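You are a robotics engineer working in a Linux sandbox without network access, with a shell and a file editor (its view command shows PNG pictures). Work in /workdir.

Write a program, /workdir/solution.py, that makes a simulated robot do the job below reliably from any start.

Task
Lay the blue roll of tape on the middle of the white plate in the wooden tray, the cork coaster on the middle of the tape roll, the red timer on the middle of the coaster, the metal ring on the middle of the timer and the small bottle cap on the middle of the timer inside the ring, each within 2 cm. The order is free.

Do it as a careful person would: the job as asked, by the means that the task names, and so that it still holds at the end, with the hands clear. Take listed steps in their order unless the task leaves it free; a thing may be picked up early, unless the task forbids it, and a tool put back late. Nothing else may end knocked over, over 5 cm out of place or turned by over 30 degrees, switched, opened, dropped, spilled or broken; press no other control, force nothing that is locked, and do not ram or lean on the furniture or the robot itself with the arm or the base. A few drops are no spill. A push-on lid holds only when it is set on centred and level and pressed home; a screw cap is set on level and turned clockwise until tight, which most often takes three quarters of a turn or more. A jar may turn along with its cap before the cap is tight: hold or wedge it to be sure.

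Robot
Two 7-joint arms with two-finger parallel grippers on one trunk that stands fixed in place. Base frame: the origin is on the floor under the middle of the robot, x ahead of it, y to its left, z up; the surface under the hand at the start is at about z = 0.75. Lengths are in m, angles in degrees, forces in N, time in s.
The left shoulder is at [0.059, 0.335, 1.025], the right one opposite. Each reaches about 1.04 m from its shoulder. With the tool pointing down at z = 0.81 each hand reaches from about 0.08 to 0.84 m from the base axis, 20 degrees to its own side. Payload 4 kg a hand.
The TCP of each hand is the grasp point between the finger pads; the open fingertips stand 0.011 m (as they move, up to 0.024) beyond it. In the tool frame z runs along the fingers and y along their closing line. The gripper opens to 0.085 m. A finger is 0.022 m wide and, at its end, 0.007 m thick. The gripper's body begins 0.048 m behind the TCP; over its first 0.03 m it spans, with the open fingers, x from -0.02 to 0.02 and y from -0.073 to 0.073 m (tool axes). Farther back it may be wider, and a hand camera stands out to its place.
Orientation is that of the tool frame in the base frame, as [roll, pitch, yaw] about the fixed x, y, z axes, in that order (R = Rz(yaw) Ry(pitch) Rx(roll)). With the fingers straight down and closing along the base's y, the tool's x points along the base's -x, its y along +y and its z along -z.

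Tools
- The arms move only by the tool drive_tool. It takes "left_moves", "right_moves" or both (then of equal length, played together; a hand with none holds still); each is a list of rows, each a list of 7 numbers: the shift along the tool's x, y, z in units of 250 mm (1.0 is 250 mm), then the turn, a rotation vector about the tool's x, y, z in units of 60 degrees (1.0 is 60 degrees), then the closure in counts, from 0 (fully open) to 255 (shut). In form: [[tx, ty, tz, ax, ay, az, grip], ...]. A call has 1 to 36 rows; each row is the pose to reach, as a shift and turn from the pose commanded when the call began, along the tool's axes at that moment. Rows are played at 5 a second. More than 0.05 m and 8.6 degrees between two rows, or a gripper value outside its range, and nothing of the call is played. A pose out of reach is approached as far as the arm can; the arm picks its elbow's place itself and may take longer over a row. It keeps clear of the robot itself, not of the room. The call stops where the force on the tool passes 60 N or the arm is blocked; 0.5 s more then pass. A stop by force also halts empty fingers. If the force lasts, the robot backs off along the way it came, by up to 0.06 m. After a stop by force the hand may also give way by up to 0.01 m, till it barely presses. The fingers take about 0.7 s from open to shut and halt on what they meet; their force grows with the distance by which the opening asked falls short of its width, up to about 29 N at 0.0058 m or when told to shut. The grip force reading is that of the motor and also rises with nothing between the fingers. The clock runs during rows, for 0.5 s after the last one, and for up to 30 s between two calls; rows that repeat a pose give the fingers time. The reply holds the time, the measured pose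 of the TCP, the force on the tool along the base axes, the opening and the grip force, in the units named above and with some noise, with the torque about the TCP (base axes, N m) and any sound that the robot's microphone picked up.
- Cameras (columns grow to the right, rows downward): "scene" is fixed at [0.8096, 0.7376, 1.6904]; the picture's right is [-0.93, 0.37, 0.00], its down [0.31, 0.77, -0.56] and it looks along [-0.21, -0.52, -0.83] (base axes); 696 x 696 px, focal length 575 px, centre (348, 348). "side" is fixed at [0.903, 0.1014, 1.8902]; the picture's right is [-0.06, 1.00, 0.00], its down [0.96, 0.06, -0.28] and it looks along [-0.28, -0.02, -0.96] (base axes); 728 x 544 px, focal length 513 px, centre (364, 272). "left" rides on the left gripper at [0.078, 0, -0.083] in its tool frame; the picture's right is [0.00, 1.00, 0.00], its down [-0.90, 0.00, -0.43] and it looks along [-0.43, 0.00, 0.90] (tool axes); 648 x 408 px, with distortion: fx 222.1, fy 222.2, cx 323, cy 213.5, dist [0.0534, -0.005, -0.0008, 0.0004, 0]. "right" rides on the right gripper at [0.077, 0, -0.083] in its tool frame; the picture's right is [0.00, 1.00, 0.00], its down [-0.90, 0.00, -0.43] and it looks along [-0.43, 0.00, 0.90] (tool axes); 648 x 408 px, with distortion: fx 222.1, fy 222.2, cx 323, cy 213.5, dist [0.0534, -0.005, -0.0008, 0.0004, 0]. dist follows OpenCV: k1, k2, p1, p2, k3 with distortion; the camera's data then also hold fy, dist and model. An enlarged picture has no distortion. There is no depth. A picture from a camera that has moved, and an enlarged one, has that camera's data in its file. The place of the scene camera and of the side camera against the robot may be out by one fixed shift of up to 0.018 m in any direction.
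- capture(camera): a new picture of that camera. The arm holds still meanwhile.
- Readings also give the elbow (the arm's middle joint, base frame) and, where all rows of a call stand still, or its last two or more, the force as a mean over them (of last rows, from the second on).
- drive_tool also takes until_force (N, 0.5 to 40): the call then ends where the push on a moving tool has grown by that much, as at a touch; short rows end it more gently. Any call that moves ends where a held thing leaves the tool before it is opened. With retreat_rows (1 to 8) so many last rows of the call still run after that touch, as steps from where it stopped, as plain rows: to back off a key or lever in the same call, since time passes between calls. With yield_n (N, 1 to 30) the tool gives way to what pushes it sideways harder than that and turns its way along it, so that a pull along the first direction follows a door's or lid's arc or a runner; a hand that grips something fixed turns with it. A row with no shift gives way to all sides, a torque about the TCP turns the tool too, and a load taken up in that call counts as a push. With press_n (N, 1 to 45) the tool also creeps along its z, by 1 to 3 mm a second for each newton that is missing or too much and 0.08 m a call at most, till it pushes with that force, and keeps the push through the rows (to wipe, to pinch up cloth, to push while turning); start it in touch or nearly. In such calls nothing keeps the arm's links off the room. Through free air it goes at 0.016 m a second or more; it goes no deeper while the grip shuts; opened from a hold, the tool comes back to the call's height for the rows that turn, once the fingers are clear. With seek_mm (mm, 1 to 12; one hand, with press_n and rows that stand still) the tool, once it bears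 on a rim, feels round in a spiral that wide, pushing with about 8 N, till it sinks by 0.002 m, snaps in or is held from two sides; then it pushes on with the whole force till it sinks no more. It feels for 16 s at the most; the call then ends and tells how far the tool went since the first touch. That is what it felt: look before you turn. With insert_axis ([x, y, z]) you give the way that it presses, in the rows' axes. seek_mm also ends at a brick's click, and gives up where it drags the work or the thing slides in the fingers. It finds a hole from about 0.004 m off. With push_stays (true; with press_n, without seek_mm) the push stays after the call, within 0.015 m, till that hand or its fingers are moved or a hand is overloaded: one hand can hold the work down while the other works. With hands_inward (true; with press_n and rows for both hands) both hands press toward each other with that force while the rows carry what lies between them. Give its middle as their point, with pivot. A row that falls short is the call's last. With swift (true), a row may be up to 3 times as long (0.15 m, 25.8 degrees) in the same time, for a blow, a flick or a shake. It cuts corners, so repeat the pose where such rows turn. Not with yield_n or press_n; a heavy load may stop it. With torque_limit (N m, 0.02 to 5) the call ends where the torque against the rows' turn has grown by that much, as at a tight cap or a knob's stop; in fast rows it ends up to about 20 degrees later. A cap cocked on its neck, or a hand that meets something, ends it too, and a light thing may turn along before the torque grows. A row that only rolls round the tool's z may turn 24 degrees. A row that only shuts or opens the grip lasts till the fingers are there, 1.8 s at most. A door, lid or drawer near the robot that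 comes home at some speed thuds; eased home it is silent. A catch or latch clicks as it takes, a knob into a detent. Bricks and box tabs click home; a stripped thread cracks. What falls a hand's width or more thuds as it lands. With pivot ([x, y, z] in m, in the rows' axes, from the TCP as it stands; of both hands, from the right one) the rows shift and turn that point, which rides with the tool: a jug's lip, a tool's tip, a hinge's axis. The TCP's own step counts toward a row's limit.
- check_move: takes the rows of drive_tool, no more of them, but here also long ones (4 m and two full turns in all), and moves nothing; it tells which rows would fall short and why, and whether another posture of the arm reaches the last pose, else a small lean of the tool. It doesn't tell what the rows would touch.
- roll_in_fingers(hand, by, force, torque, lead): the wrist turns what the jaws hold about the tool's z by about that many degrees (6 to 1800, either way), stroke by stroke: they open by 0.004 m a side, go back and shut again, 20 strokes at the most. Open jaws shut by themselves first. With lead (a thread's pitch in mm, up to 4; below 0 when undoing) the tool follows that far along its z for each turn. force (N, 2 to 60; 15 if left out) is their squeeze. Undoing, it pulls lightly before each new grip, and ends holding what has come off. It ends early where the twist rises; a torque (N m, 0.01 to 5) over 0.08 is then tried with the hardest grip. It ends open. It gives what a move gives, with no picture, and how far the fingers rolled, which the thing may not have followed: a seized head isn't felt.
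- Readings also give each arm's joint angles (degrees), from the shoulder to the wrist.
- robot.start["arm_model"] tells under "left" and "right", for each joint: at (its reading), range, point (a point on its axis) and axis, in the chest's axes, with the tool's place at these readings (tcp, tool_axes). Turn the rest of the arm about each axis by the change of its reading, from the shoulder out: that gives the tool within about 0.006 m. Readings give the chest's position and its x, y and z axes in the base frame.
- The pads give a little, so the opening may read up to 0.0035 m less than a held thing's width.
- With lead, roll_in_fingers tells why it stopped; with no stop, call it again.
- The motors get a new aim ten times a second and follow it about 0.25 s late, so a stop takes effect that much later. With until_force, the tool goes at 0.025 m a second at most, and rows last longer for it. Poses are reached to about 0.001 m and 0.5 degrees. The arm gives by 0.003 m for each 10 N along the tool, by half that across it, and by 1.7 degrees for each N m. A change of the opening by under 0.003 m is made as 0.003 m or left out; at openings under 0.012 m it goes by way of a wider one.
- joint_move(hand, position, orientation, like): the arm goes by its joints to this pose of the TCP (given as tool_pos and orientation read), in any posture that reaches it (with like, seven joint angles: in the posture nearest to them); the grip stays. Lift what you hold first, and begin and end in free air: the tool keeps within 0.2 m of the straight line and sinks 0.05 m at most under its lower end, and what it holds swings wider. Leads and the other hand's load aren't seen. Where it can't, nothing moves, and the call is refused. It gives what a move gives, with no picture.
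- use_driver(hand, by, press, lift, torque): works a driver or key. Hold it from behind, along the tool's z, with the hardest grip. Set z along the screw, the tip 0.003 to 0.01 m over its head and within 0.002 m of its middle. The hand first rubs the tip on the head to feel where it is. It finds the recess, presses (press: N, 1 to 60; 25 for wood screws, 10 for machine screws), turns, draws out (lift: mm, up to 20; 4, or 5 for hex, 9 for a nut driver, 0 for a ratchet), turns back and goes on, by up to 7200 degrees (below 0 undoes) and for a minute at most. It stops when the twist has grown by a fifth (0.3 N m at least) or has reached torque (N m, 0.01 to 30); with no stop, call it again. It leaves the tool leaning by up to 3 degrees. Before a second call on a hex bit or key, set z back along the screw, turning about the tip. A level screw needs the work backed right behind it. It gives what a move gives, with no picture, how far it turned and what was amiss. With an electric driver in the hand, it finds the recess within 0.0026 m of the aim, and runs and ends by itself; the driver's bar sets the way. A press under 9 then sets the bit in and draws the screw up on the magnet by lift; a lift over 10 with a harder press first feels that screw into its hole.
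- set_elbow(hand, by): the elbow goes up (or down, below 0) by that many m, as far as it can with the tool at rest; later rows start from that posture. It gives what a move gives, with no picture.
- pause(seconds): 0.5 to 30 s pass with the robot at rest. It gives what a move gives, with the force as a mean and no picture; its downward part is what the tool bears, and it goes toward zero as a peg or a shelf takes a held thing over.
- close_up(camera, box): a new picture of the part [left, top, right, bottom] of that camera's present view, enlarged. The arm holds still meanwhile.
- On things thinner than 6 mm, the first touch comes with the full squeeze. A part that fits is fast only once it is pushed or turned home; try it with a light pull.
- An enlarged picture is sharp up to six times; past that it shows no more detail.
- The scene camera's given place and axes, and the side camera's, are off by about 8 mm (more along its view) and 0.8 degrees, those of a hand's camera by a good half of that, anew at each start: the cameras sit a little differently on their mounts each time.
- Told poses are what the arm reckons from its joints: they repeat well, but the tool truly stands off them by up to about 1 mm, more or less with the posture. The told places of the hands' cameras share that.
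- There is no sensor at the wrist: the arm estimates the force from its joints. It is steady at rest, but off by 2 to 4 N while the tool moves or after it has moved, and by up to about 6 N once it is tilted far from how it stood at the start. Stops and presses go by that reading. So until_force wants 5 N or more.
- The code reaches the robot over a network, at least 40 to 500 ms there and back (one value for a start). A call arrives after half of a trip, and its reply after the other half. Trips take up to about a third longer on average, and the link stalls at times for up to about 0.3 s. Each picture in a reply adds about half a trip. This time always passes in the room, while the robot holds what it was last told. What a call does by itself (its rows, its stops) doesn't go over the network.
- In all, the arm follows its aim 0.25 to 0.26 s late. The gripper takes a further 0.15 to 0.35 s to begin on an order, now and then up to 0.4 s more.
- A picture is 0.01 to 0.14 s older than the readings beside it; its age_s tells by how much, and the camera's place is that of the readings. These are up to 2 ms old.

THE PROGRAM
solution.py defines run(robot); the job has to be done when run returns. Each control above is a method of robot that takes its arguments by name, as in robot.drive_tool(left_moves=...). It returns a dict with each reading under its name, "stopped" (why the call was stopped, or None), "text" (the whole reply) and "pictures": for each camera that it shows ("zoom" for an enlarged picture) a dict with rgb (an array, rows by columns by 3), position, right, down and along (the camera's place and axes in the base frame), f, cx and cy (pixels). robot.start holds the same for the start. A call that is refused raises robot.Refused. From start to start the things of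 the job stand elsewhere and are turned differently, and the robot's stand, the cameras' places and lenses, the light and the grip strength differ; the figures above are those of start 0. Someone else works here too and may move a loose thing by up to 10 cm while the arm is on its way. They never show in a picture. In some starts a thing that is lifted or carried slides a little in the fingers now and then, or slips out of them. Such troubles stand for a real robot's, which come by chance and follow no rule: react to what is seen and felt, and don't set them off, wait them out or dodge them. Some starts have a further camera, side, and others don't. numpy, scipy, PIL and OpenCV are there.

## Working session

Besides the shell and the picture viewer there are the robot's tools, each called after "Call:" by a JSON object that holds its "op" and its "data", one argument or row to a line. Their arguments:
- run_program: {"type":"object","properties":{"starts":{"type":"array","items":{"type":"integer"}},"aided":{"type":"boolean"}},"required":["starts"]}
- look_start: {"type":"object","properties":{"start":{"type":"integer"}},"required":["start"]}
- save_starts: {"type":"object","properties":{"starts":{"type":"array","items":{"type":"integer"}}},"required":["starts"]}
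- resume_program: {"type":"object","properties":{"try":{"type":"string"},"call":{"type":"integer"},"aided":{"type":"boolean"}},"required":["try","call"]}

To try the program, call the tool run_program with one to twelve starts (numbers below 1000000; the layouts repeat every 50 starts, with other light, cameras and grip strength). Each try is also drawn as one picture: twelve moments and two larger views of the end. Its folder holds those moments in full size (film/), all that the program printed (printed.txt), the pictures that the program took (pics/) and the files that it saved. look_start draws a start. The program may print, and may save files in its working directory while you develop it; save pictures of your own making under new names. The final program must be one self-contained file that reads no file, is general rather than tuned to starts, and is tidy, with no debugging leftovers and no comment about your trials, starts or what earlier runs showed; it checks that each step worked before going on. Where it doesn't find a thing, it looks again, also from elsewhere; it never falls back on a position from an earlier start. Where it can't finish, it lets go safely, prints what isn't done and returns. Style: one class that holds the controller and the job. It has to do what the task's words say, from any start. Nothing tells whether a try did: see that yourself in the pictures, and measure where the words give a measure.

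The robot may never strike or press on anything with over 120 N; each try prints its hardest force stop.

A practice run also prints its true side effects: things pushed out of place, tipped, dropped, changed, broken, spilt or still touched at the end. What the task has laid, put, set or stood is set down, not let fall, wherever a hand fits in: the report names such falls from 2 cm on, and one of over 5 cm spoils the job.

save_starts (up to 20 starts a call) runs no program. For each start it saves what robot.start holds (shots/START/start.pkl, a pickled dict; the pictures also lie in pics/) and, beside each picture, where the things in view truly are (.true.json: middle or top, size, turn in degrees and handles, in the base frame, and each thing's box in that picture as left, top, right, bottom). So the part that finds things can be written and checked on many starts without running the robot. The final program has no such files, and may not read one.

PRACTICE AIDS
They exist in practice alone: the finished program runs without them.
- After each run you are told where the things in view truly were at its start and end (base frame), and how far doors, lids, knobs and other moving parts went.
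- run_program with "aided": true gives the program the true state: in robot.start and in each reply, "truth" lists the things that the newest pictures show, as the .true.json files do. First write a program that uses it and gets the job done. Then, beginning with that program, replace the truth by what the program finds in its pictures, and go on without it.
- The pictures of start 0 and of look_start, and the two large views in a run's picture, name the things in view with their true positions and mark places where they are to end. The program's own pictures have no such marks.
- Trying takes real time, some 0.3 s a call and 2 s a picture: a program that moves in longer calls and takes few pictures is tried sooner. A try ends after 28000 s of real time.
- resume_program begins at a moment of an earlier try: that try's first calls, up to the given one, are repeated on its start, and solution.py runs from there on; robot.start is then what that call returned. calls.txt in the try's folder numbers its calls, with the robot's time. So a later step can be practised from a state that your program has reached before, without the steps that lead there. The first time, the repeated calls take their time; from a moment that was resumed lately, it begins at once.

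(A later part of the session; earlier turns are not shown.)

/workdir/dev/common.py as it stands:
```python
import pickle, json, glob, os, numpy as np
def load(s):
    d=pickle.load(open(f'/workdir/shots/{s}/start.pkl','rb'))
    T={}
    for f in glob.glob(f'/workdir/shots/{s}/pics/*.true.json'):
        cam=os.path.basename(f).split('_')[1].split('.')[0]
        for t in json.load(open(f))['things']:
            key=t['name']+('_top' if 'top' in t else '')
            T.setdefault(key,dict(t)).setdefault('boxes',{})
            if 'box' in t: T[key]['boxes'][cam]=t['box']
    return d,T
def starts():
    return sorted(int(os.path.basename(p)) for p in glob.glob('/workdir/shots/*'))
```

View /workdir/dev/m_scene0.png

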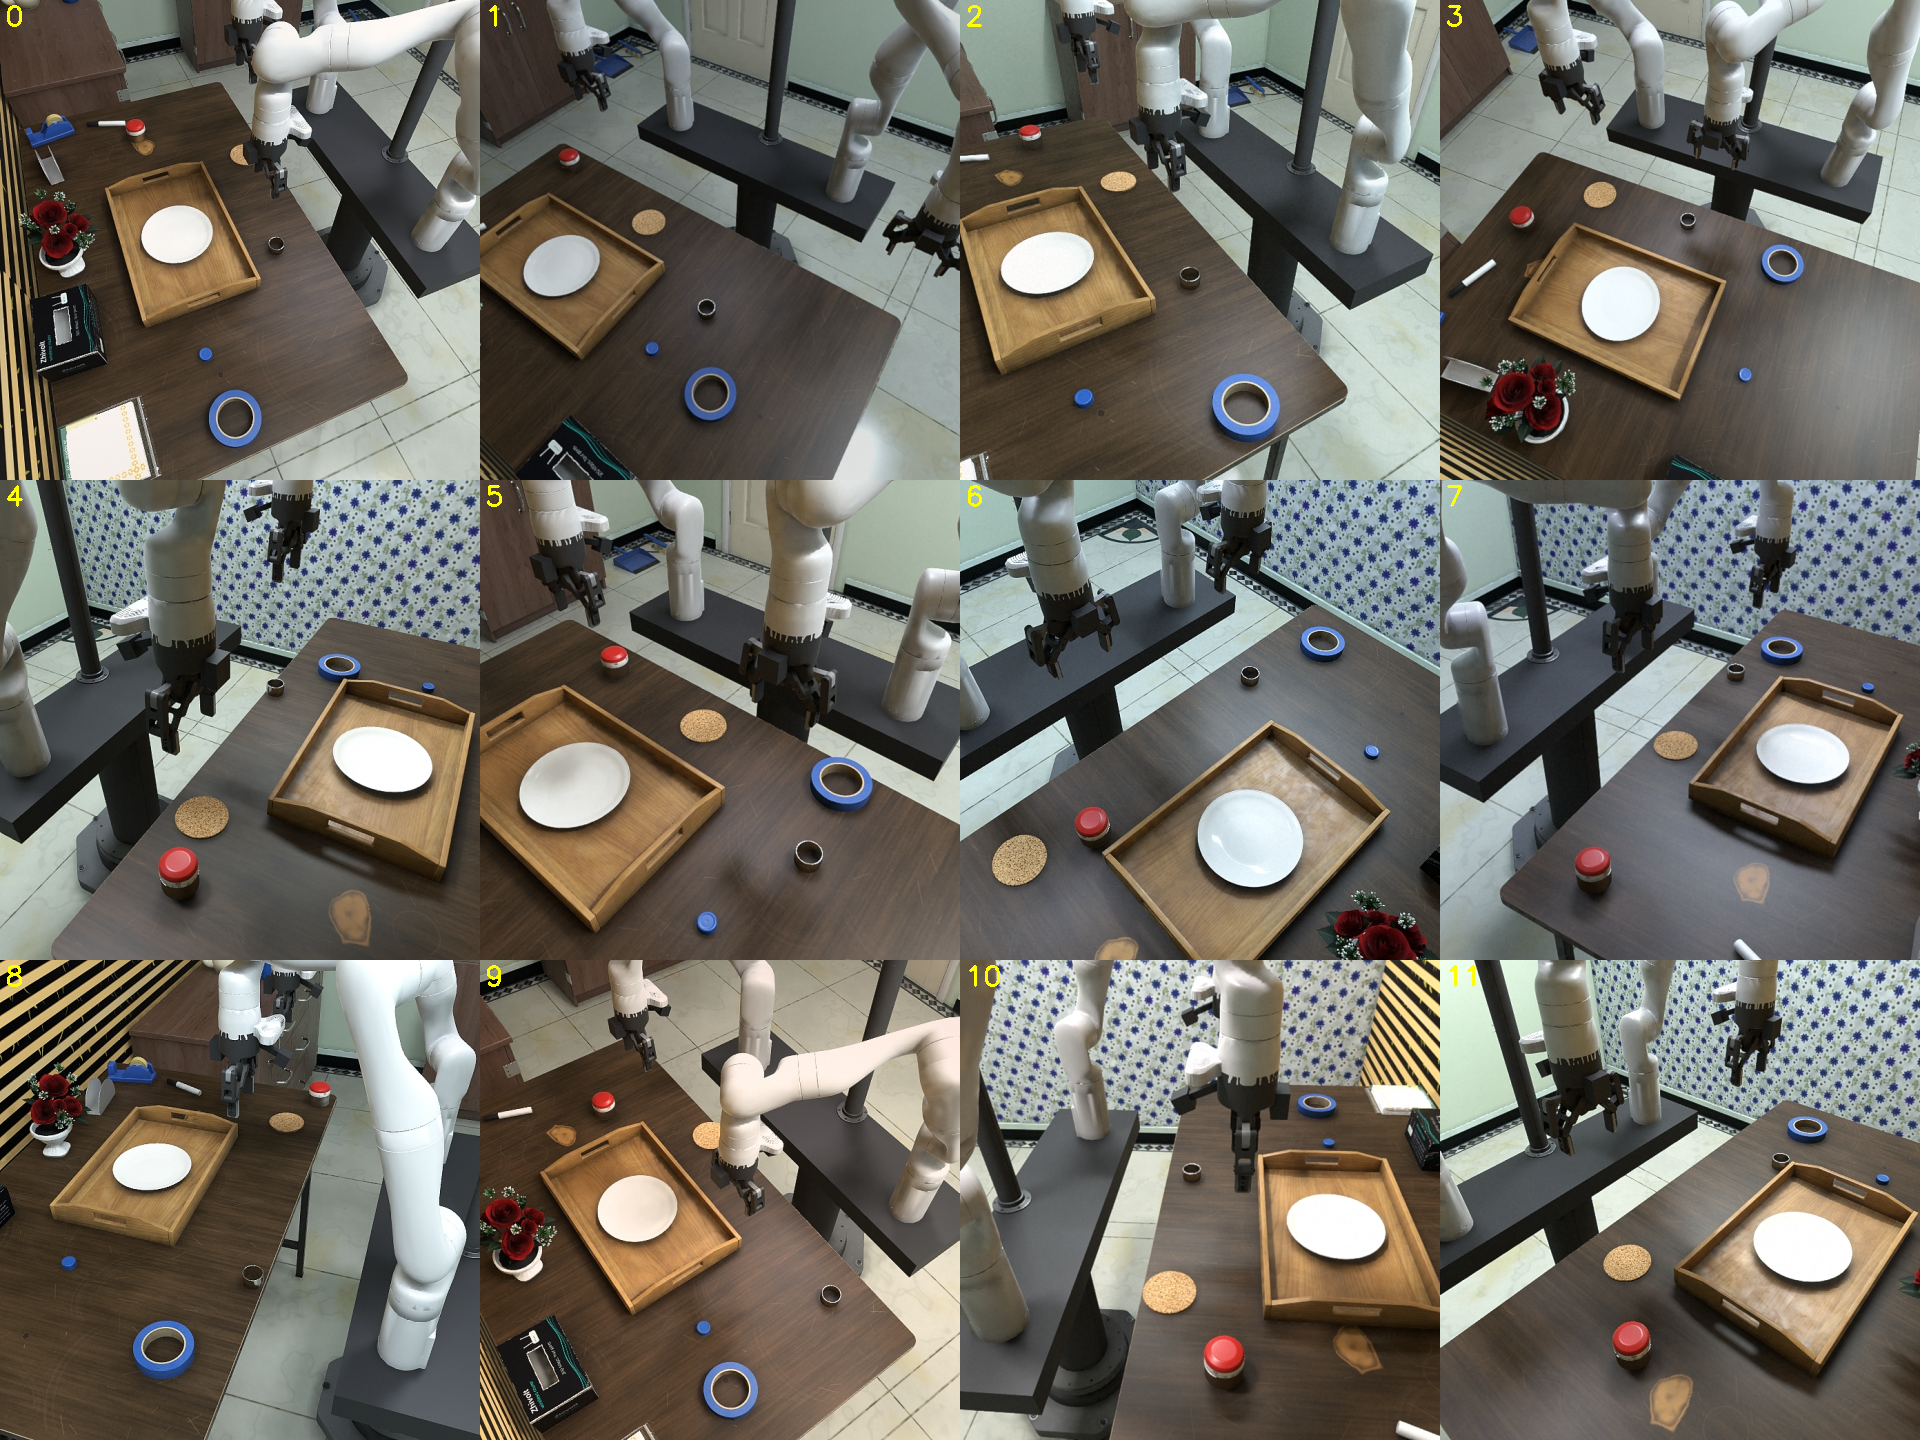

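```bash
cd /workdir/dev; python3 -c "
from common import *
import cv2
S=starts()
ims=[]
for s in S[:20]:
    d,T=load(s)
    im=d['pictures']['side']['rgb'][:,:,::-1].copy()
    im=cv2.resize(im,(480,360),interpolation=cv2.INTER_AREA)
    cv2.putText(im,str(s),(5,25),0,0.9,(0,255,255),2)
    ims.append(im)
cv2.imwrite(f'm_side.png',np.vstack([np.hstack(ims[i:i+4]) for i in (0,4,8,12,16)]))
import collections
A=collections.defaultdict(list)
for s in S:
    d,T=load(s)
    for k,t in T.items():
        A[k].append(t.get('centre',t.get('top')))
for k,v in A.items():
    v=np.array(v); print(k,len(v),v.min(0),v.max(0))
print(json.load(open('/workdir/shots/6/pics/000_scene.true.json')))
for s in S:
    d,T=load(s)
    c=T['coaster']['centre']; print(s,c,T['kitchen timer']['centre'],T.get('side plate_top',{}).get('top'))
"
```

```text
masking tape 40 [0.362 0.176 0.762] [0.828 0.627 0.762]
side plate_top 40 [ 0.637 -0.173  0.765] [0.78  0.13  0.765]
coaster 40 [ 0.34  -0.509  0.753] [0.536 0.168 0.753]
kitchen timer 40 [ 0.351 -0.561  0.767] [ 0.886 -0.185  0.767]
coaster_top 40 [ 0.34  -0.509  0.756] [0.536 0.168 0.756]
napkin ring 40 [ 0.352 -0.126  0.764] [0.664 0.561 0.764]
dial 40 [ 0.351 -0.561  0.798] [ 0.886 -0.185  0.798]
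lid 40 [0.677 0.177 0.756] [0.82  0.48  0.756]
side plate 33 [ 0.637 -0.173  0.769] [0.78  0.13  0.769]
wooden tray 31 [ 0.637 -0.173  0.781] [0.78  0.13  0.781]
marker pen 10 [ 0.767 -0.503  0.759] [ 0.817 -0.453  0.759]
marker cap 3 [ 0.816 -0.519  0.758] [ 0.866 -0.469  0.758]
{'time_s': 0.0, 'things': [{'name': 'masking tape', 'centre': [0.48, 0.462, 0.762], 'size': [0.112, 0.112, 0.025], 'yaw': -68.0, 'tilt': 0, 'foot_top_z': [0.75, 0.775], 'box': [493, 212, 558, 265]}, {'name': 'side plate', 'top': [0.73, -0.08, 0.765], 'size': [0.117, 0.117], 'yaw': -90.0}, {'name': 'coaster', 'centre': [0.464, -0.425, 0.753], 'size': [0.1, 0.1, 0.006], 'yaw': -122.0, 'tilt': 0, 'foot_top_z': [0.75, 0.756], 'box': [46, 514, 126, 590]}, {'name': 'kitchen timer', 'centre': [0.516, -0.289, 0.767], 'size': [0.062, 0.062, 0.034], 'yaw': -94.0, 'tilt': 0, 'foot_top_z': [0.75, 0.784], 'box': [171, 496, 220, 534]}, {'name': 'coaster', 'top': [0.464, -0.425, 0.756], 'size': [0.08, 0.08], 'yaw': -122.0}, {'name': 'napkin ring', 'centre': [0.434, 0.234, 0.764], 'size': [0.046, 0.046, 0.028], 'yaw': 39.0, 'tilt': 0, 'foot_top_z': [0.75, 0.778], 'box': [407, 270, 434, 300]}, {'name': 'dial', 'centre': [0.516, -0.289, 0.798], 'moves': 'turns', 'axis': [0.0, 0.0, -1.0], 'pivot': [0.516, -0.289, 0.789], 'now': 0.0, 'shut_open': [0.0, 355.0], 'box': [166, 474, 217, 523]}, {'name': 'lid', 'centre': [0.77, 0.27, 0.756], 'size': [0.032, 0.032, 0.013], 'yaw': -90.0, 'tilt': 0, 'foot_top_z': [0.75, 0.763], 'box': [585, 385, 608, 406]}]}
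0 [0.422, -0.179, 0.753] [0.734, -0.399, 0.767] [0.73, 0.066, 0.765]
1 [0.519, -0.091, 0.753] [0.475, -0.472, 0.767] [0.78, -0.168, 0.765]
2 [0.462, -0.176, 0.753] [0.621, -0.504, 0.767] [0.73, 0.085, 0.765]
3 [0.437, -0.329, 0.753] [0.619, -0.474, 0.767] [0.73, -0.097, 0.765]
4 [0.473, -0.293, 0.753] [0.513, -0.426, 0.767] [0.731, 0.0, 0.765]
5 [0.399, 0.023, 0.753] [0.386, -0.266, 0.767] [0.68, -0.047, 0.765]
6 [0.464, -0.425, 0.753] [0.516, -0.289, 0.767] [0.73, -0.08, 0.765]
7 [0.464, -0.151, 0.753] [0.533, -0.546, 0.767] [0.726, -0.05, 0.765]
8 [0.462, -0.356, 0.753] [0.398, -0.496, 0.767] [0.73, -0.02, 0.765]
9 [0.34, -0.157, 0.753] [0.537, -0.405, 0.767] [0.637, -0.05, 0.765]
10 [0.353, -0.255, 0.753] [0.459, -0.408, 0.767] [0.68, -0.076, 0.765]
11 [0.467, -0.147, 0.753] [0.626, -0.284, 0.767] [0.73, 0.108, 0.765]
12 [0.424, -0.165, 0.753] [0.506, -0.436, 0.767] [0.73, -0.173, 0.765]
13 [0.405, -0.099, 0.753] [0.566, -0.561, 0.767] [0.73, -0.161, 0.765]
14 [0.511, -0.014, 0.753] [0.554, -0.403, 0.767] [0.78, 0.113, 0.765]
15 [0.396, -0.033, 0.753] [0.613, -0.528, 0.767] [0.765, 0.0, 0.765]
16 [0.411, -0.158, 0.753] [0.446, -0.519, 0.767] [0.73, -0.067, 0.765]
17 [0.475, 0.057, 0.753] [0.549, -0.317, 0.767] [0.775, 0.0, 0.765]
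18 [0.511, 0.017, 0.753] [0.491, -0.318, 0.767] [0.78, -0.066, 0.765]
19 [0.447, -0.177, 0.753] [0.457, -0.49, 0.767] [0.73, -0.165, 0.765]
20 [0.373, -0.091, 0.753] [0.512, -0.437, 0.767] [0.68, -0.085, 0.765]
21 [0.438, -0.509, 0.753] [0.556, -0.517, 0.767] [0.73, -0.124, 0.765]
22 [0.342, -0.213, 0.753] [0.363, -0.387, 0.767] [0.68, -0.112, 0.765]
23 [0.373, -0.04, 0.753] [0.478, -0.346, 0.767] [0.68, 0.116, 0.765]
24 [0.435, -0.441, 0.753] [0.647, -0.445, 0.767] [0.68, -0.159, 0.765]
25 [0.491, -0.133, 0.753] [0.761, -0.476, 0.767] [0.78, 0.084, 0.765]
26 [0.436, -0.034, 0.753] [0.351, -0.423, 0.767] [0.68, -0.088, 0.765]
27 [0.498, -0.125, 0.753] [0.643, -0.514, 0.767] [0.73, 0.003, 0.765]
28 [0.536, 0.144, 0.753] [0.886, -0.248, 0.767] [0.78, 0.109, 0.765]
29 [0.383, -0.105, 0.753] [0.596, -0.185, 0.767] [0.68, 0.13, 0.765]
30 [0.409, -0.135, 0.753] [0.671, -0.351, 0.767] [0.73, -0.005, 0.765]
31 [0.404, -0.359, 0.753] [0.686, -0.421, 0.767] [0.68, -0.086, 0.765]
32 [0.482, -0.453, 0.753] [0.671, -0.524, 0.767] [0.73, -0.161, 0.765]
33 [0.401, -0.215, 0.753] [0.486, -0.48, 0.767] [0.73, -0.094, 0.765]
34 [0.407, -0.271, 0.753] [0.503, -0.529, 0.767] [0.68, 0.044, 0.765]
35 [0.463, 0.065, 0.753] [0.635, -0.276, 0.767] [0.78, 0.015, 0.765]
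36 [0.491, -0.048, 0.753] [0.42, -0.22, 0.767] [0.73, 0.044, 0.765]
37 [0.503, 0.114, 0.753] [0.541, -0.49, 0.767] [0.774, 0.05, 0.765]
38 [0.485, -0.292, 0.753] [0.625, -0.393, 0.767] [0.73, -0.044, 0.765]
39 [0.426, 0.168, 0.753] [0.822, -0.219, 0.767] [0.73, 0.074, 0.765]
```

View /workdir/dev/m_side.png

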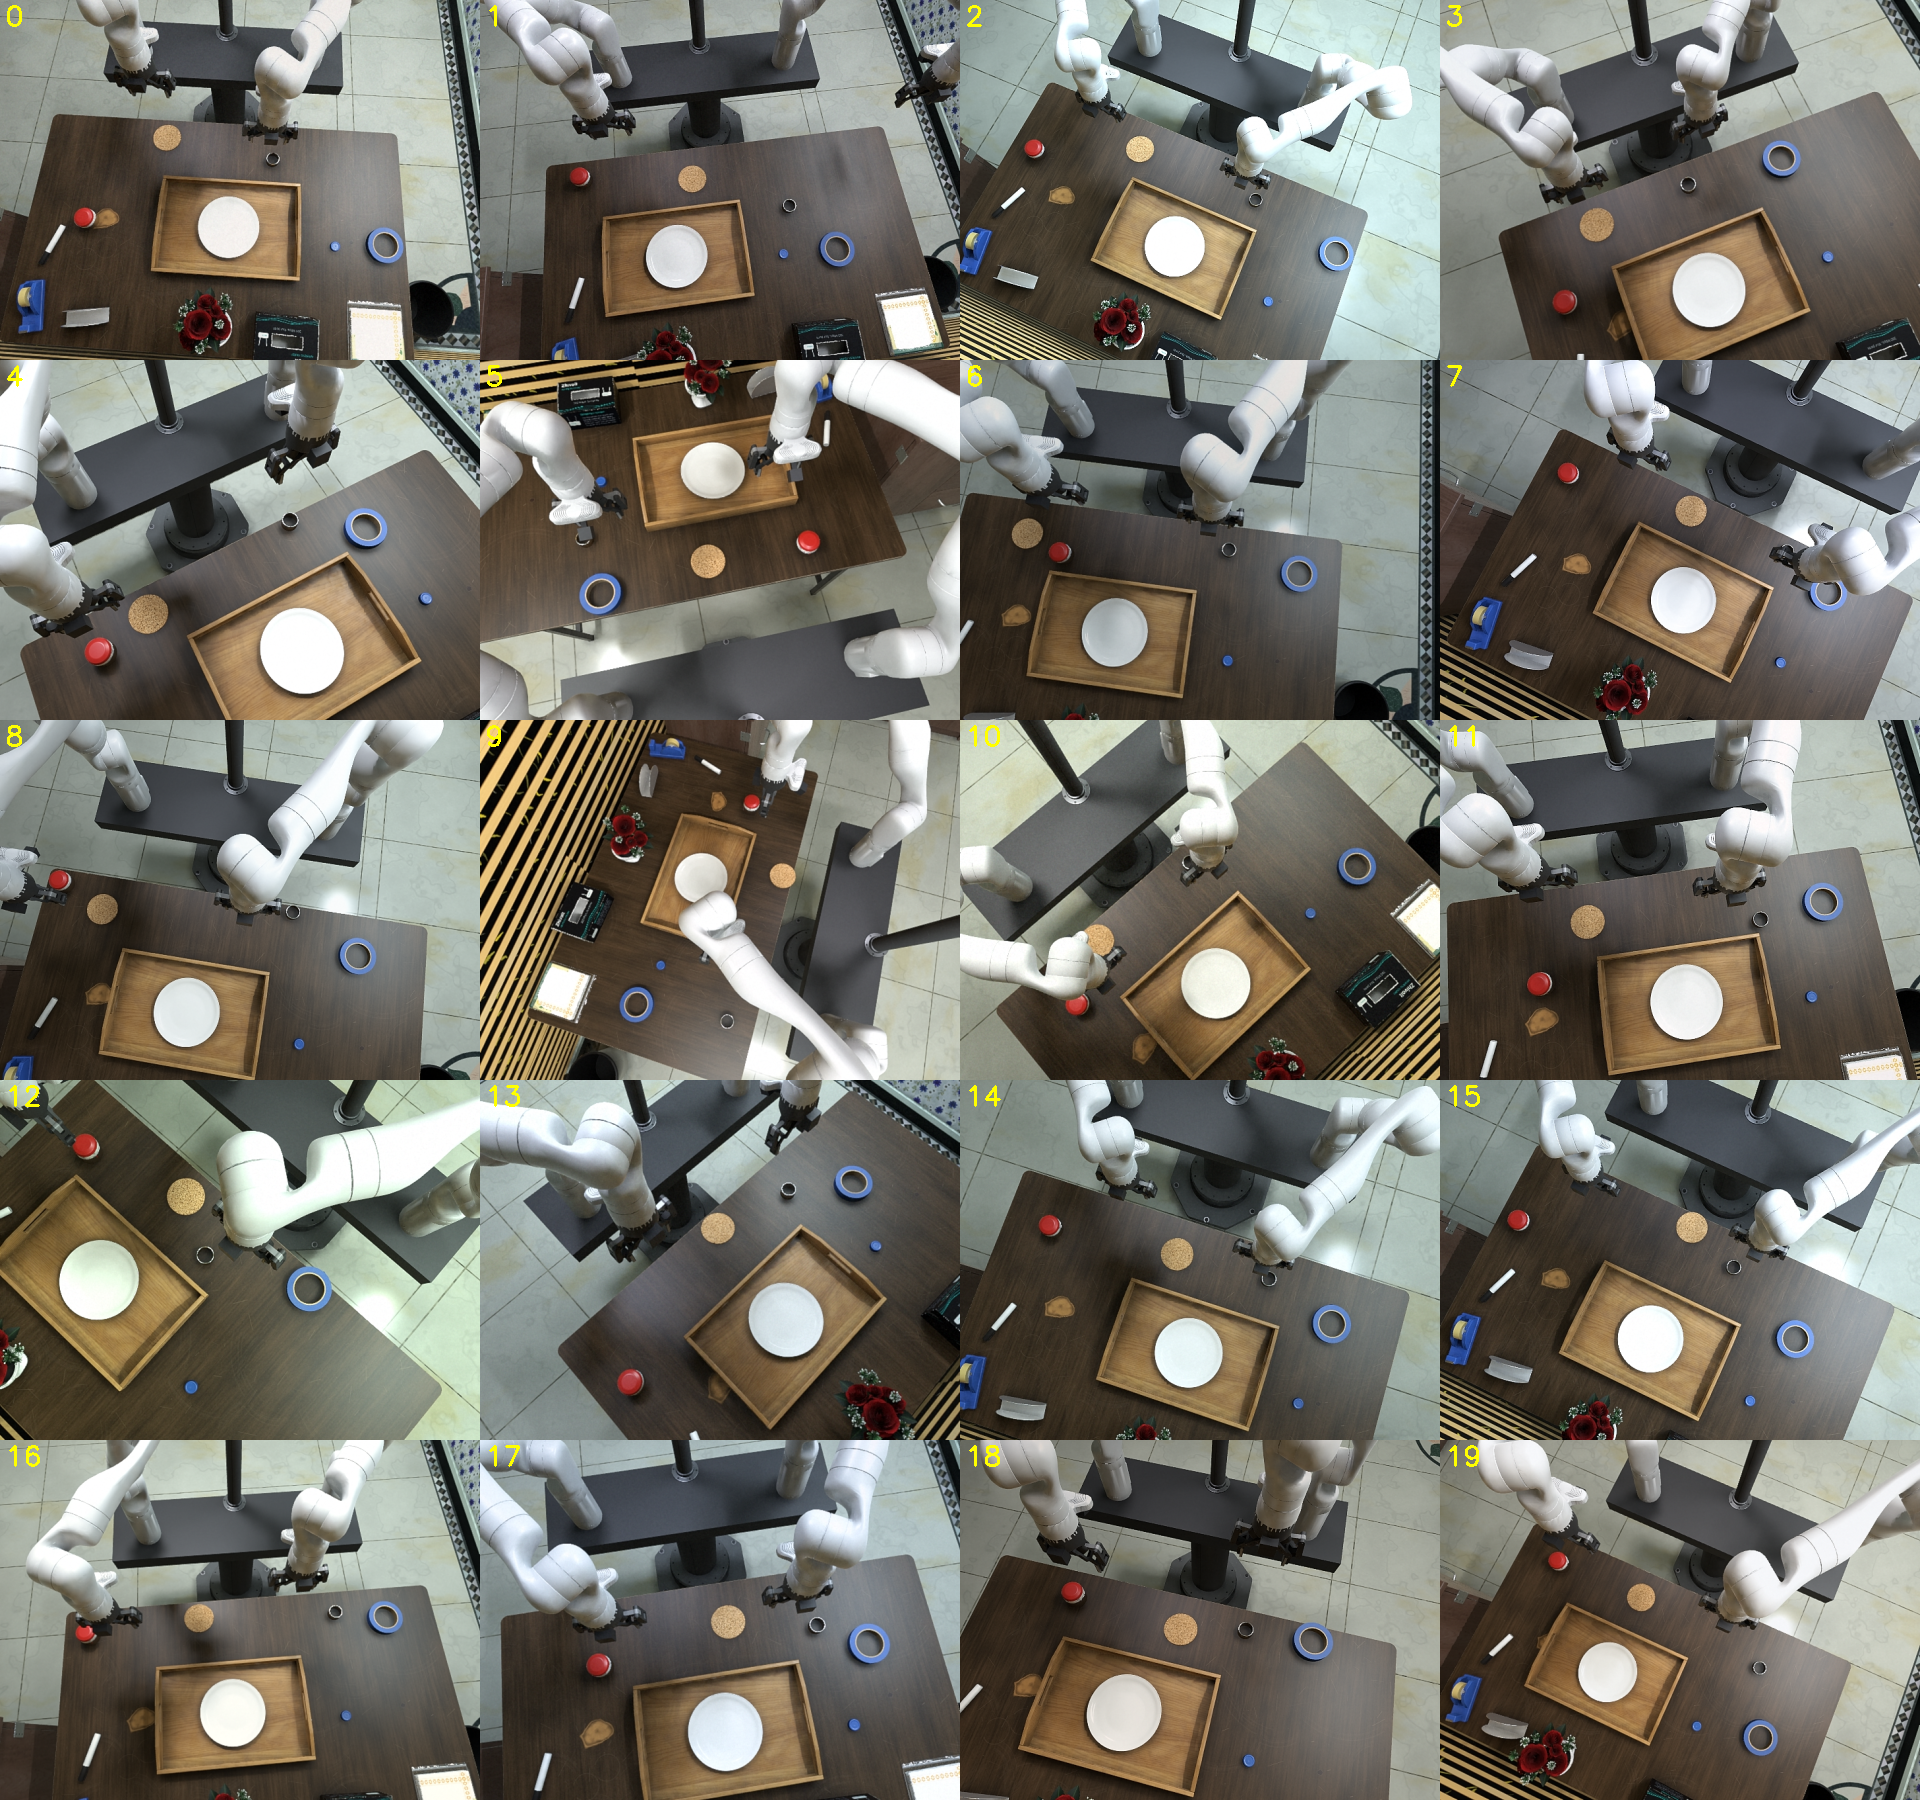

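```bash
cd /workdir/dev; cat > base.py <<'E'
import numpy as np, cv2, pickle
from scipy.spatial.transform import Rotation as Rot
np.set_printoptions(precision=4, suppress=True, linewidth=160)
DOWN = np.diag([-1., 1., -1.])
def down(yaw=0., lean=None):
    R = Rot.from_euler('z', yaw, degrees=True).as_matrix() @ DOWN
    if lean is not None: R = Rot.from_rotvec(np.radians(lean)).as_matrix() @ R
    return R
class B:
    def __init__(s, robot):
        s.r = robot; s.last = dict(robot.start); s.grip = {'left': 0, 'right': 0}; s.n=0
        s.T = {}
        s.take(robot.start)
    def take(s, rep):
        s.last.update(rep)
        t = rep.get('truth')
        if t:
            if isinstance(t, dict): t = t['things']
            for x in t:
                s.T[x['name'] + ('_top' if 'top' in x else '')] = x
        return rep
    def pose(s, h):
        return np.array(s.last[h + '_tool_pos']), Rot.from_euler('xyz', s.last[h + '_orientation'], degrees=True).as_matrix()
    def rows(s, h, p, R=None, grip=None, step=0.04, n=None):
        p0, R0 = s.pose(h)
        if R is None: R = R0
        d = R0.T @ (np.array(p) - p0); w = Rot.from_matrix(R0.T @ R).as_rotvec(degrees=True)
        if n is None: n = max(1, int(np.ceil(max(np.linalg.norm(d) / step, np.linalg.norm(w) / 8.))))
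        if grip is not None: s.grip[h] = grip
        return [[*(d * k / n / .25), *(w * k / n / 60), s.grip[h]] for k in range(1, n + 1)]
    def go(s, h, p, R=None, grip=None, step=0.04, hold=0, **kw):
        rows = s.rows(h, p, R, grip, step)
        while len(rows)+hold > 36:
            s.take(s.r.drive_tool(**{h + '_moves': rows[:30]}, **kw)); rows = s.rows(h, p, R, grip, step)
        rows += [rows[-1]] * hold
        rep = s.take(s.r.drive_tool(**{h + '_moves': rows}, **kw))
        s.show(h, 'go', p)
        return rep
    def show(s, h, tag, p=None):
        L = s.last
        print(tag, h, 'tgt', None if p is None else np.array(p), 'at', L[h + '_tool_pos'], L[h + '_orientation'], 'F', L[h + '_ft_force'], 'w', L[h + '_grip_width'], 'gf', L[h + '_gripper_force'], 'stop', L['stopped'], 't', L['clock'])
    def jaw(s, h, g, n=5):
        s.grip[h] = g
        rep = s.take(s.r.drive_tool(**{h + '_moves': [[0, 0, 0, 0, 0, 0, g]] * n})); s.show(h, 'jaw'); return rep
    def cap(s, c):
        return s.take(s.r.capture(camera=c))['pictures'][c]
    def zoom(s, c, pt, half, pic=None):
        pic = pic or s.cap(c)
        d = np.array(pt) - pic['position']; z = d @ pic['along']
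        u = pic['cx'] + pic['f'] * (d @ pic['right']) / z; v = pic['cy'] + pic['f'] * (d @ pic['down']) / z; r = pic['f'] * half / z
        H,W=pic['rgb'].shape[:2]
        rep = s.take(s.r.close_up(camera=c, box=[max(0,int(u - r)), max(0,int(v - r)), min(W,int(u + r)), min(H,int(v + r))]))
        return rep['pictures']['zoom']
E
cat > e1.py <<'E'
def run(robot):
    b = B(robot)
    print(robot.start.get('truth'))
    T = dict(b.T)
    for n,half in (('kitchen timer',.07),('napkin ring',.05),('lid',.05),('masking tape',.08)):
        z=b.zoom('scene', np.array(T[n]['centre'])+[0,0,.01], half)
        print(n,{k:(v if k!='rgb' else v.shape) for k,v in z.items()})
    c = np.array(T['coaster']['centre'])
    h='right'
    rep=b.go(h, c+[-0.045,0,.10], down(0))
    print(rep['text']); print(list(rep), list(rep['pictures']))
    z=b.zoom(h,c,.07)
    print({k:(v if k!='rgb' else v.shape) for k,v in z.items()})
    b.go(h, c+[-0.045,0,.02], down(0))
    rep=b.go(h, c+[-0.045,0,0], down(0), step=.004, until_force=6)
    print(rep['text'])
    p,R=b.pose(h)
    b.go(h, p+[0,0,.002], down(0))
    p,R=b.pose(h)
    b.go(h, p+[0.012,0,0], down(0), step=.002)
    b.cap(h); print(b.T['coaster'])
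    b.jaw(h, 20)
    b.cap(h); print(b.T['coaster'])
    p,R=b.pose(h)
    b.go(h, p+[0,0,.03], down(0), step=.006)
    b.cap(h); print(b.T['coaster'])
    b.take(robot.pause(seconds=10)); b.show(h,'pause')
    b.cap(h); print(b.T['coaster'])
    b.zoom('side', b.pose(h)[0], .1)
E
cat base.py e1.py > ../solution.py
```

```text
(no output)
```

Call:
{"op": "run_program", "data": {
  "starts": [0],
  "aided": true
}}

```text
start 0: the program ran to its end; ended at 30 s after 24 calls; force stops 0; side effects: none; picture: runs/003_start0/film.png
truly, at the start (base frame, m): masking tape middle [0.757, 0.574, 0.762], turned 57.0 degrees; side plate top [0.73, 0.066, 0.765], turned -90.0 degrees; coaster middle [0.422, -0.179, 0.753], turned 39.0 degrees; kitchen timer middle [0.734, -0.399, 0.767], turned -3.0 degrees; coaster top [0.422, -0.179, 0.756], turned 39.0 degrees; napkin ring middle [0.486, 0.202, 0.764], turned 31.0 degrees; dial middle [0.734, -0.399, 0.798], turned to 0.0 degrees (shut 0.0, open 355.0); lid middle [0.77, 0.416, 0.756], turned -90.0 degrees; side plate middle [0.73, 0.066, 0.769], turned -90.0 degrees; wooden tray middle [0.73, 0.066, 0.781], turned -90.0 degrees
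truly, at the end (base frame, m): masking tape middle [0.757, 0.574, 0.762], turned 57.0 degrees; side plate top [0.73, 0.066, 0.765], turned -90.0 degrees; coaster middle [0.432, -0.178, 0.753], turned 42.0 degrees; kitchen timer middle [0.734, -0.399, 0.767], turned -3.0 degrees; coaster top [0.432, -0.178, 0.756], turned 42.0 degrees; napkin ring middle [0.486, 0.202, 0.764], turned 31.0 degrees; dial middle [0.734, -0.399, 0.798], turned to 0.0 degrees (shut 0.0, open 355.0); lid middle [0.77, 0.416, 0.756], turned -90.0 degrees; side plate middle [0.73, 0.066, 0.769], turned -90.0 degrees; wooden tray middle [0.73, 0.066, 0.781], turned -90.0 degrees
truly, parts that move: dial turns from 0 (shut) to 355 (open) degrees: 0 at the start, 0 to 0 on the way, 0 at the end
 F [-0.3, -0.5, 0.1] w 0.0853 gf 0.2 stop None t 7.1
go right tgt [ 0.377 -0.179  0.753] at [0.3772, -0.1783, 0.7607] [-180.0, 0.0, 179.9] F [1.2, -0.8, -0.1] w 0.0853 gf 0.8 stop stopped in row 6 (right hand): the force on the tool changed by as much as was asked; the commanded pose now lies on the row's line, as far along as the tool got t 9.0
clock: 9.0
left_tool_pos: [0.5163, 0.1684, 1.0063]
left_orientation: [180.0, 0.0, 180.0]
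left_ft_force: [0.2, 0.0, 0.0]
left_wrist_torque: [-0.13, 0.14, 0.03]
left_grip_width: 0.0853
left_gripper_force: 0.1
left_joint angles: [-6.0, 31.9, -43.0, 79.5, 21.7, 77.0, 142.6]
left_elbow: [0.277, 0.36, 1.3839]
right_tool_pos: [0.3772, -0.1783, 0.7607]
right_orientation: [-180.0, 0.0, 179.9]
right_ft_force: [1.2, -0.8, -0.1]
right_wrist_torque: [0.01, 0.08, 0.1]
right_grip_width: 0.0853
right_gripper_force: 0.8
right_joint angles: [8.4, 38.6, -23.4, 123.9, 37.0, 24.3, 118.3]
right_elbow: [0.3189, -0.298, 1.355]
right joints allow a turn about the tool's z of: [360.0, -90.0]
chest position: [0.0001, 0.0002, 1.0248]
chest axes: [[1.0, 0.0, 0.0], [0.0, 1.0, 0.0], [0.0, 0.0, 1.0]]
stopped in row 6 (right hand): the force on the tool changed by as much as was asked; the commanded pose now lies on the row's line, as far along as the tool got
go right tgt [ 0.3772 -0.1783  0.7627] at [0.3773, -0.1782, 0.7629] [-180.0, 0.1, -180.0] F [0.9, -0.5, -1.8] w 0.0853 gf 0.1 stop None t 10.0
go right tgt [ 0.3893 -0.1782  0.7629] at [0.389, -0.1778, 0.7632] [-180.0, 0.0, 179.9] F [-1.4, -0.5, -0.6] w 0.0853 gf 0.2 stop None t 12.2
{'name': 'coaster', 'centre': [0.425, -0.177, 0.753], 'size': [0.1, 0.1, 0.006], 'yaw': 40.0, 'tilt': 0, 'foot_top_z': [0.75, 0.756]}
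jaw right tgt None at [0.3892, -0.1778, 0.7633] [-180.0, 0.1, -180.0] F [-1.3, -0.5, 2.1] w 0.0792 gf 0.6 stop None t 14.8
{'name': 'coaster', 'centre': [0.432, -0.178, 0.753], 'size': [0.1, 0.1, 0.006], 'yaw': 42.0, 'tilt': 0, 'foot_top_z': [0.75, 0.756]}
go right tgt [ 0.3892 -0.1778  0.7933] at [0.3892, -0.1784, 0.7929] [-180.0, 0.1, -180.0] F [0.0, 0.0, -1.9] w 0.0789 gf 0.1 stop None t 17.1
{'name': 'coaster', 'centre': [0.432, -0.178, 0.753], 'size': [0.1, 0.1, 0.006], 'yaw': 42.0, 'tilt': 0, 'foot_top_z': [0.75, 0.756]}
pause right tgt None at [0.389, -0.1783, 0.7926] [-180.0, 0.1, -180.0] F [-0.1, 0.2, -1.8] w 0.0789 gf 0.1 stop None t 28.3
{'name': 'coaster', 'centre': [0.432, -0.178, 0.753], 'size': [0.1, 0.1, 0.006], 'yaw': 42.0, 'tilt': 0, 'foot_top_z': [0.75, 0.756]}
```

```bash
cd /workdir/runs/003_start0; ls . pics; head -c 5000 printed.txt | cut -c1-600; cat calls.txt | cut -c1-150
```

```text
.:
calls.txt
film
film.png
pics
printed.txt
solution.py

pics:
000_left.json
000_left.png
000_right.json
000_right.png
000_scene.json
000_scene.png
000_side.json
000_side.png
001_scene.json
001_scene.png
002_zoom.json
002_zoom.png
003_scene.json
003_scene.png
004_zoom.json
004_zoom.png
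005_scene.json
005_scene.png
006_zoom.json
006_zoom.png
007_scene.json
007_scene.png
008_zoom.json
008_zoom.png
010_right.json
010_right.png
011_zoom.json
011_zoom.png
017_right.json
017_right.png
020_right.json
020_right.png
022_right.json
022_right.png
025_right.json
025_right.png
026_side.json
026_side.png
027_zoom.json
027_zoom.png
[{'name': 'masking tape', 'centre': [0.757, 0.574, 0.762], 'size': [0.112, 0.112, 0.025], 'yaw': 57.0, 'tilt': 0, 'foot_top_z': [0.75, 0.775]}, {'name': 'side plate', 'top': [0.73, 0.066, 0.765], 'size': [0.117, 0.117], 'yaw': -90.0}, {'name': 'coaster', 'centre': [0.422, -0.179, 0.753], 'size': [0.1, 0.1, 0.006], 'yaw': 39.0, 'tilt': 0, 'foot_top_z': [0.75, 0.756]}, {'name': 'kitchen timer', 'centre': [0.734, -0.399, 0.767], 'size': [0.062, 0.062, 0.034], 'yaw': -3.0, 'tilt': 0, 'foot_top_z': [0.75, 0.784]}, {'name': 'coaster', 'top': [0.422, -0.179, 0.756], 'size': [0.08, 0.08], 'yaw': 39.0}
kitchen timer {'position': array([0.8096, 0.7376, 1.6904]), 'right': array([-0.9279,  0.3728,  0.    ]), 'down': array([ 0.3079,  0.7663, -0.5639]), 'along': array([-0.2102, -0.5233, -0.8258]), 'f': 6780.7, 'cx': 2111.6, 'cy': 2241.4, 'age_s': 0.051, 'rgb': (696, 696, 3)}
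napkin ring {'position': array([0.8096, 0.7376, 1.6904]), 'right': array([-0.9279,  0.3728,  0.    ]), 'down': array([ 0.3079,  0.7663, -0.5639]), 'along': array([-0.2102, -0.5233, -0.8258]), 'f': 7693.5, 'cx': -348.0, 'cy': 307.8, 'age_s': 0.033, 'rgb': (696, 696, 3)}
lid {'position': array([0.8096, 0.7376, 1.6904]), 'right': array([-0.9279,  0.3728,  0.    ]), 'down': array([ 0.3079,  0.7663, -0.5639]), 'along': array([-0.2102, -0.5233, -0.8258]), 'f': 6558.4, 'cx': 935.6, 'cy': -1483.3, 'age_s': 0.055, 'rgb': (696, 696, 3)}
masking tape {'position': array([0.8096, 0.7376, 1.6904]), 'right': array([-0.9279,  0.3728,  0.    ]), 'down': array([ 0.3079,  0.7663, -0.5639]), 'along': array([-0.2102, -0.5233, -0.8258]), 'f': 3738.9, 'cx': 403.3, 'cy': -1294.4, 'age_s': 0.023, 'rgb': (696, 696, 3)}
go right tgt [ 0.377 -0.179  0.853] at [0.3768, -0.1796, 0.8527] [-180.0, -0.1, -180.0] F [0.2, -0.5, -0.1] w 0.0853 gf 0.0 stop None t 5.1
clock: 5.1
left_tool_pos: [0.5163, 0.1683, 1.0063]
left_orientation: [180.0, 0.0, 180.0]
left_ft_force: [0.1, -0.2, 0.1]
left_wrist_torque: [0.02, 0.02, 0.0]
left_grip_width: 0.0853
left_gripper_force: 0.1
left_joint angles: [-6.0, 31.9, -43.0, 79.5, 21.7, 77.0, 142.6]
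left_elbow: [0.277, 0.36, 1.3839]
right_tool_pos: [0.3768, -0.1796, 0.8527]
right_orientation: [-180.0, -0.1, -180.0]
right_ft_force: [0.2, -0.5, -0.1]
right_wrist_torque: [0.18, 0.13, 0.02]
right_grip_width: 0.0853
right_gripper_force: 0.0
right_joint angles: [-1.3, 27.4, -35.6, 119.4, 24.4, 40.4, 129.9]
right_elbow: [0.2499, -0.341, 1.4]
right joints allow a turn about the tool's z of: [360.0, -90.0]
chest position: [0.0001, 0.0002, 1.0248]
chest axes: [[1.0, 0.0, 0.0], [0.0, 1.0, 0.0], [0.0, 0.0, 1.0]]
['stopped', 'text', 'clock', 'left_tool_pos', 'left_orientation', 'left_ft_force', 'left_wrist_torque', 'left_grip_width', 'left_gripper_force', 'left_joint angles', 'left_elbow', 'right_tool_pos', 'right_orientation', 'right_ft_force', 'right_wrist_torque', 'right_grip_width', 'right_gripper_force', 'right_joint angles', 'right_elbow', "right joints allow a turn about the tool's z of", 'chest position', 'chest axes', 'truth', 'pictures'] []
{'position': array([ 0.2996, -0.1806,  0.9358]), 'right': array([0.0016, 1.    , 0.0007]), 'down': array([ 0.9022, -0.0017,  0.4314]), 'along': array([ 0.4314, -0.0001, -0.9022]), 'f': 643.2, 'cx': 319.7, 'cy': 113.9, 'age_s': 0.026, 'rgb': (411, 648, 3)}
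go right tgt [ 0.377 -0.179  0.773] at [0.3777, -0.1792, 0.7731] [-180.0, -0.1, 179.9] F [-0.3, -0.5, 0.1] w 0.0853 gf 0.2 stop None t 7.1
go right tgt [ 0.377 -0.179  0.753] at [0.3772, -0.1783, 0.7607] [-180.0, 0.0, 179.9] F [1.2, -0.8, -0.1] w 0.0853 gf 0.8 stop stopped in row 6 (right hand): the force on the tool changed by as much as was asked; the commanded pose now lies on the row's line, as far along as the tool got t 9.0
clock: 9.0
left_tool_pos: [0.5163, 0.1684, 1.0063]
left_orientation: [180.0, 0.0, 180.0]
left_ft_force: [0.2, 0.0, 0.0]
left_wrist_torque: [-0.13, 0.14, 0.03]
left_grip_width: 0.0853
left_gripper_force: 0.1
left_joint angles: [-6.0, 31.9, -43.0, 79.5, 21.7, 77.0, 142.6]
left_elbow: [0.277, 0.36, 1.3839]
right_tool_pos: [0.3772, -0.1783, 0.7607]
right_orientation: [-180.0, 0.0, 179.9]
right_ft_force: [1.2, -0.8, -0.1]
right_wrist_torque: [0.01, 0.08, 0.1]
right_grip_width: 0.085
1 0.2 s capture
2 0.6 s close_up
3 1.0 s capture
4 1.4 s close_up
5 1.8 s capture
6 2.2 s close_up
7 2.6 s capture
8 3.0 s close_up
9 5.1 s drive_tool
10 5.4 s capture
11 5.8 s close_up
12 7.1 s drive_tool
13 9.0 s drive_tool
14 10.0 s drive_tool
15 12.2 s drive_tool
16 12.5 s capture
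17 14.8 s drive_tool
18 15.1 s capture
19 17.1 s drive_tool
20 17.4 s capture
21 28.3 s pause
22 28.6 s capture
23 28.9 s capture
24 29.3 s close_up
```

```bash
cd /workdir/dev; cat > mont.py <<'E'
import sys,cv2,numpy as np
# mont.py out cols size files...
out,cols,size=sys.argv[1],int(sys.argv[2]),int(sys.argv[3]); ims=[]
for f in sys.argv[4:]:
    im=cv2.imread(f); s=size/im.shape[1]
    im=cv2.resize(im,None,fx=s,fy=s,interpolation=cv2.INTER_AREA if s<1 else cv2.INTER_CUBIC)
    cv2.putText(im,f.split('/')[-1][:-4],(4,16),0,0.5,(0,255,255),1); ims.append(im)
rows=[]
for i in range(0,len(ims),cols):
    r=ims[i:i+cols]; H=max(x.shape[0] for x in r)
    row=np.zeros((H,size*cols,3),np.uint8)
    for k,x in enumerate(r): row[:x.shape[0],k*size:k*size+min(size,x.shape[1])]=x[:,:size]
    rows.append(row)
cv2.imwrite(out,np.vstack(rows))
E
P=../runs/003_start0/pics; python3 mont.py m.png 3 520 $P/00{2,4,6,8}_zoom.png $P/011_zoom.png $P/027_zoom.png $P/01{0,7}_right.png $P/020_right.png
```

```text
(no output)
```

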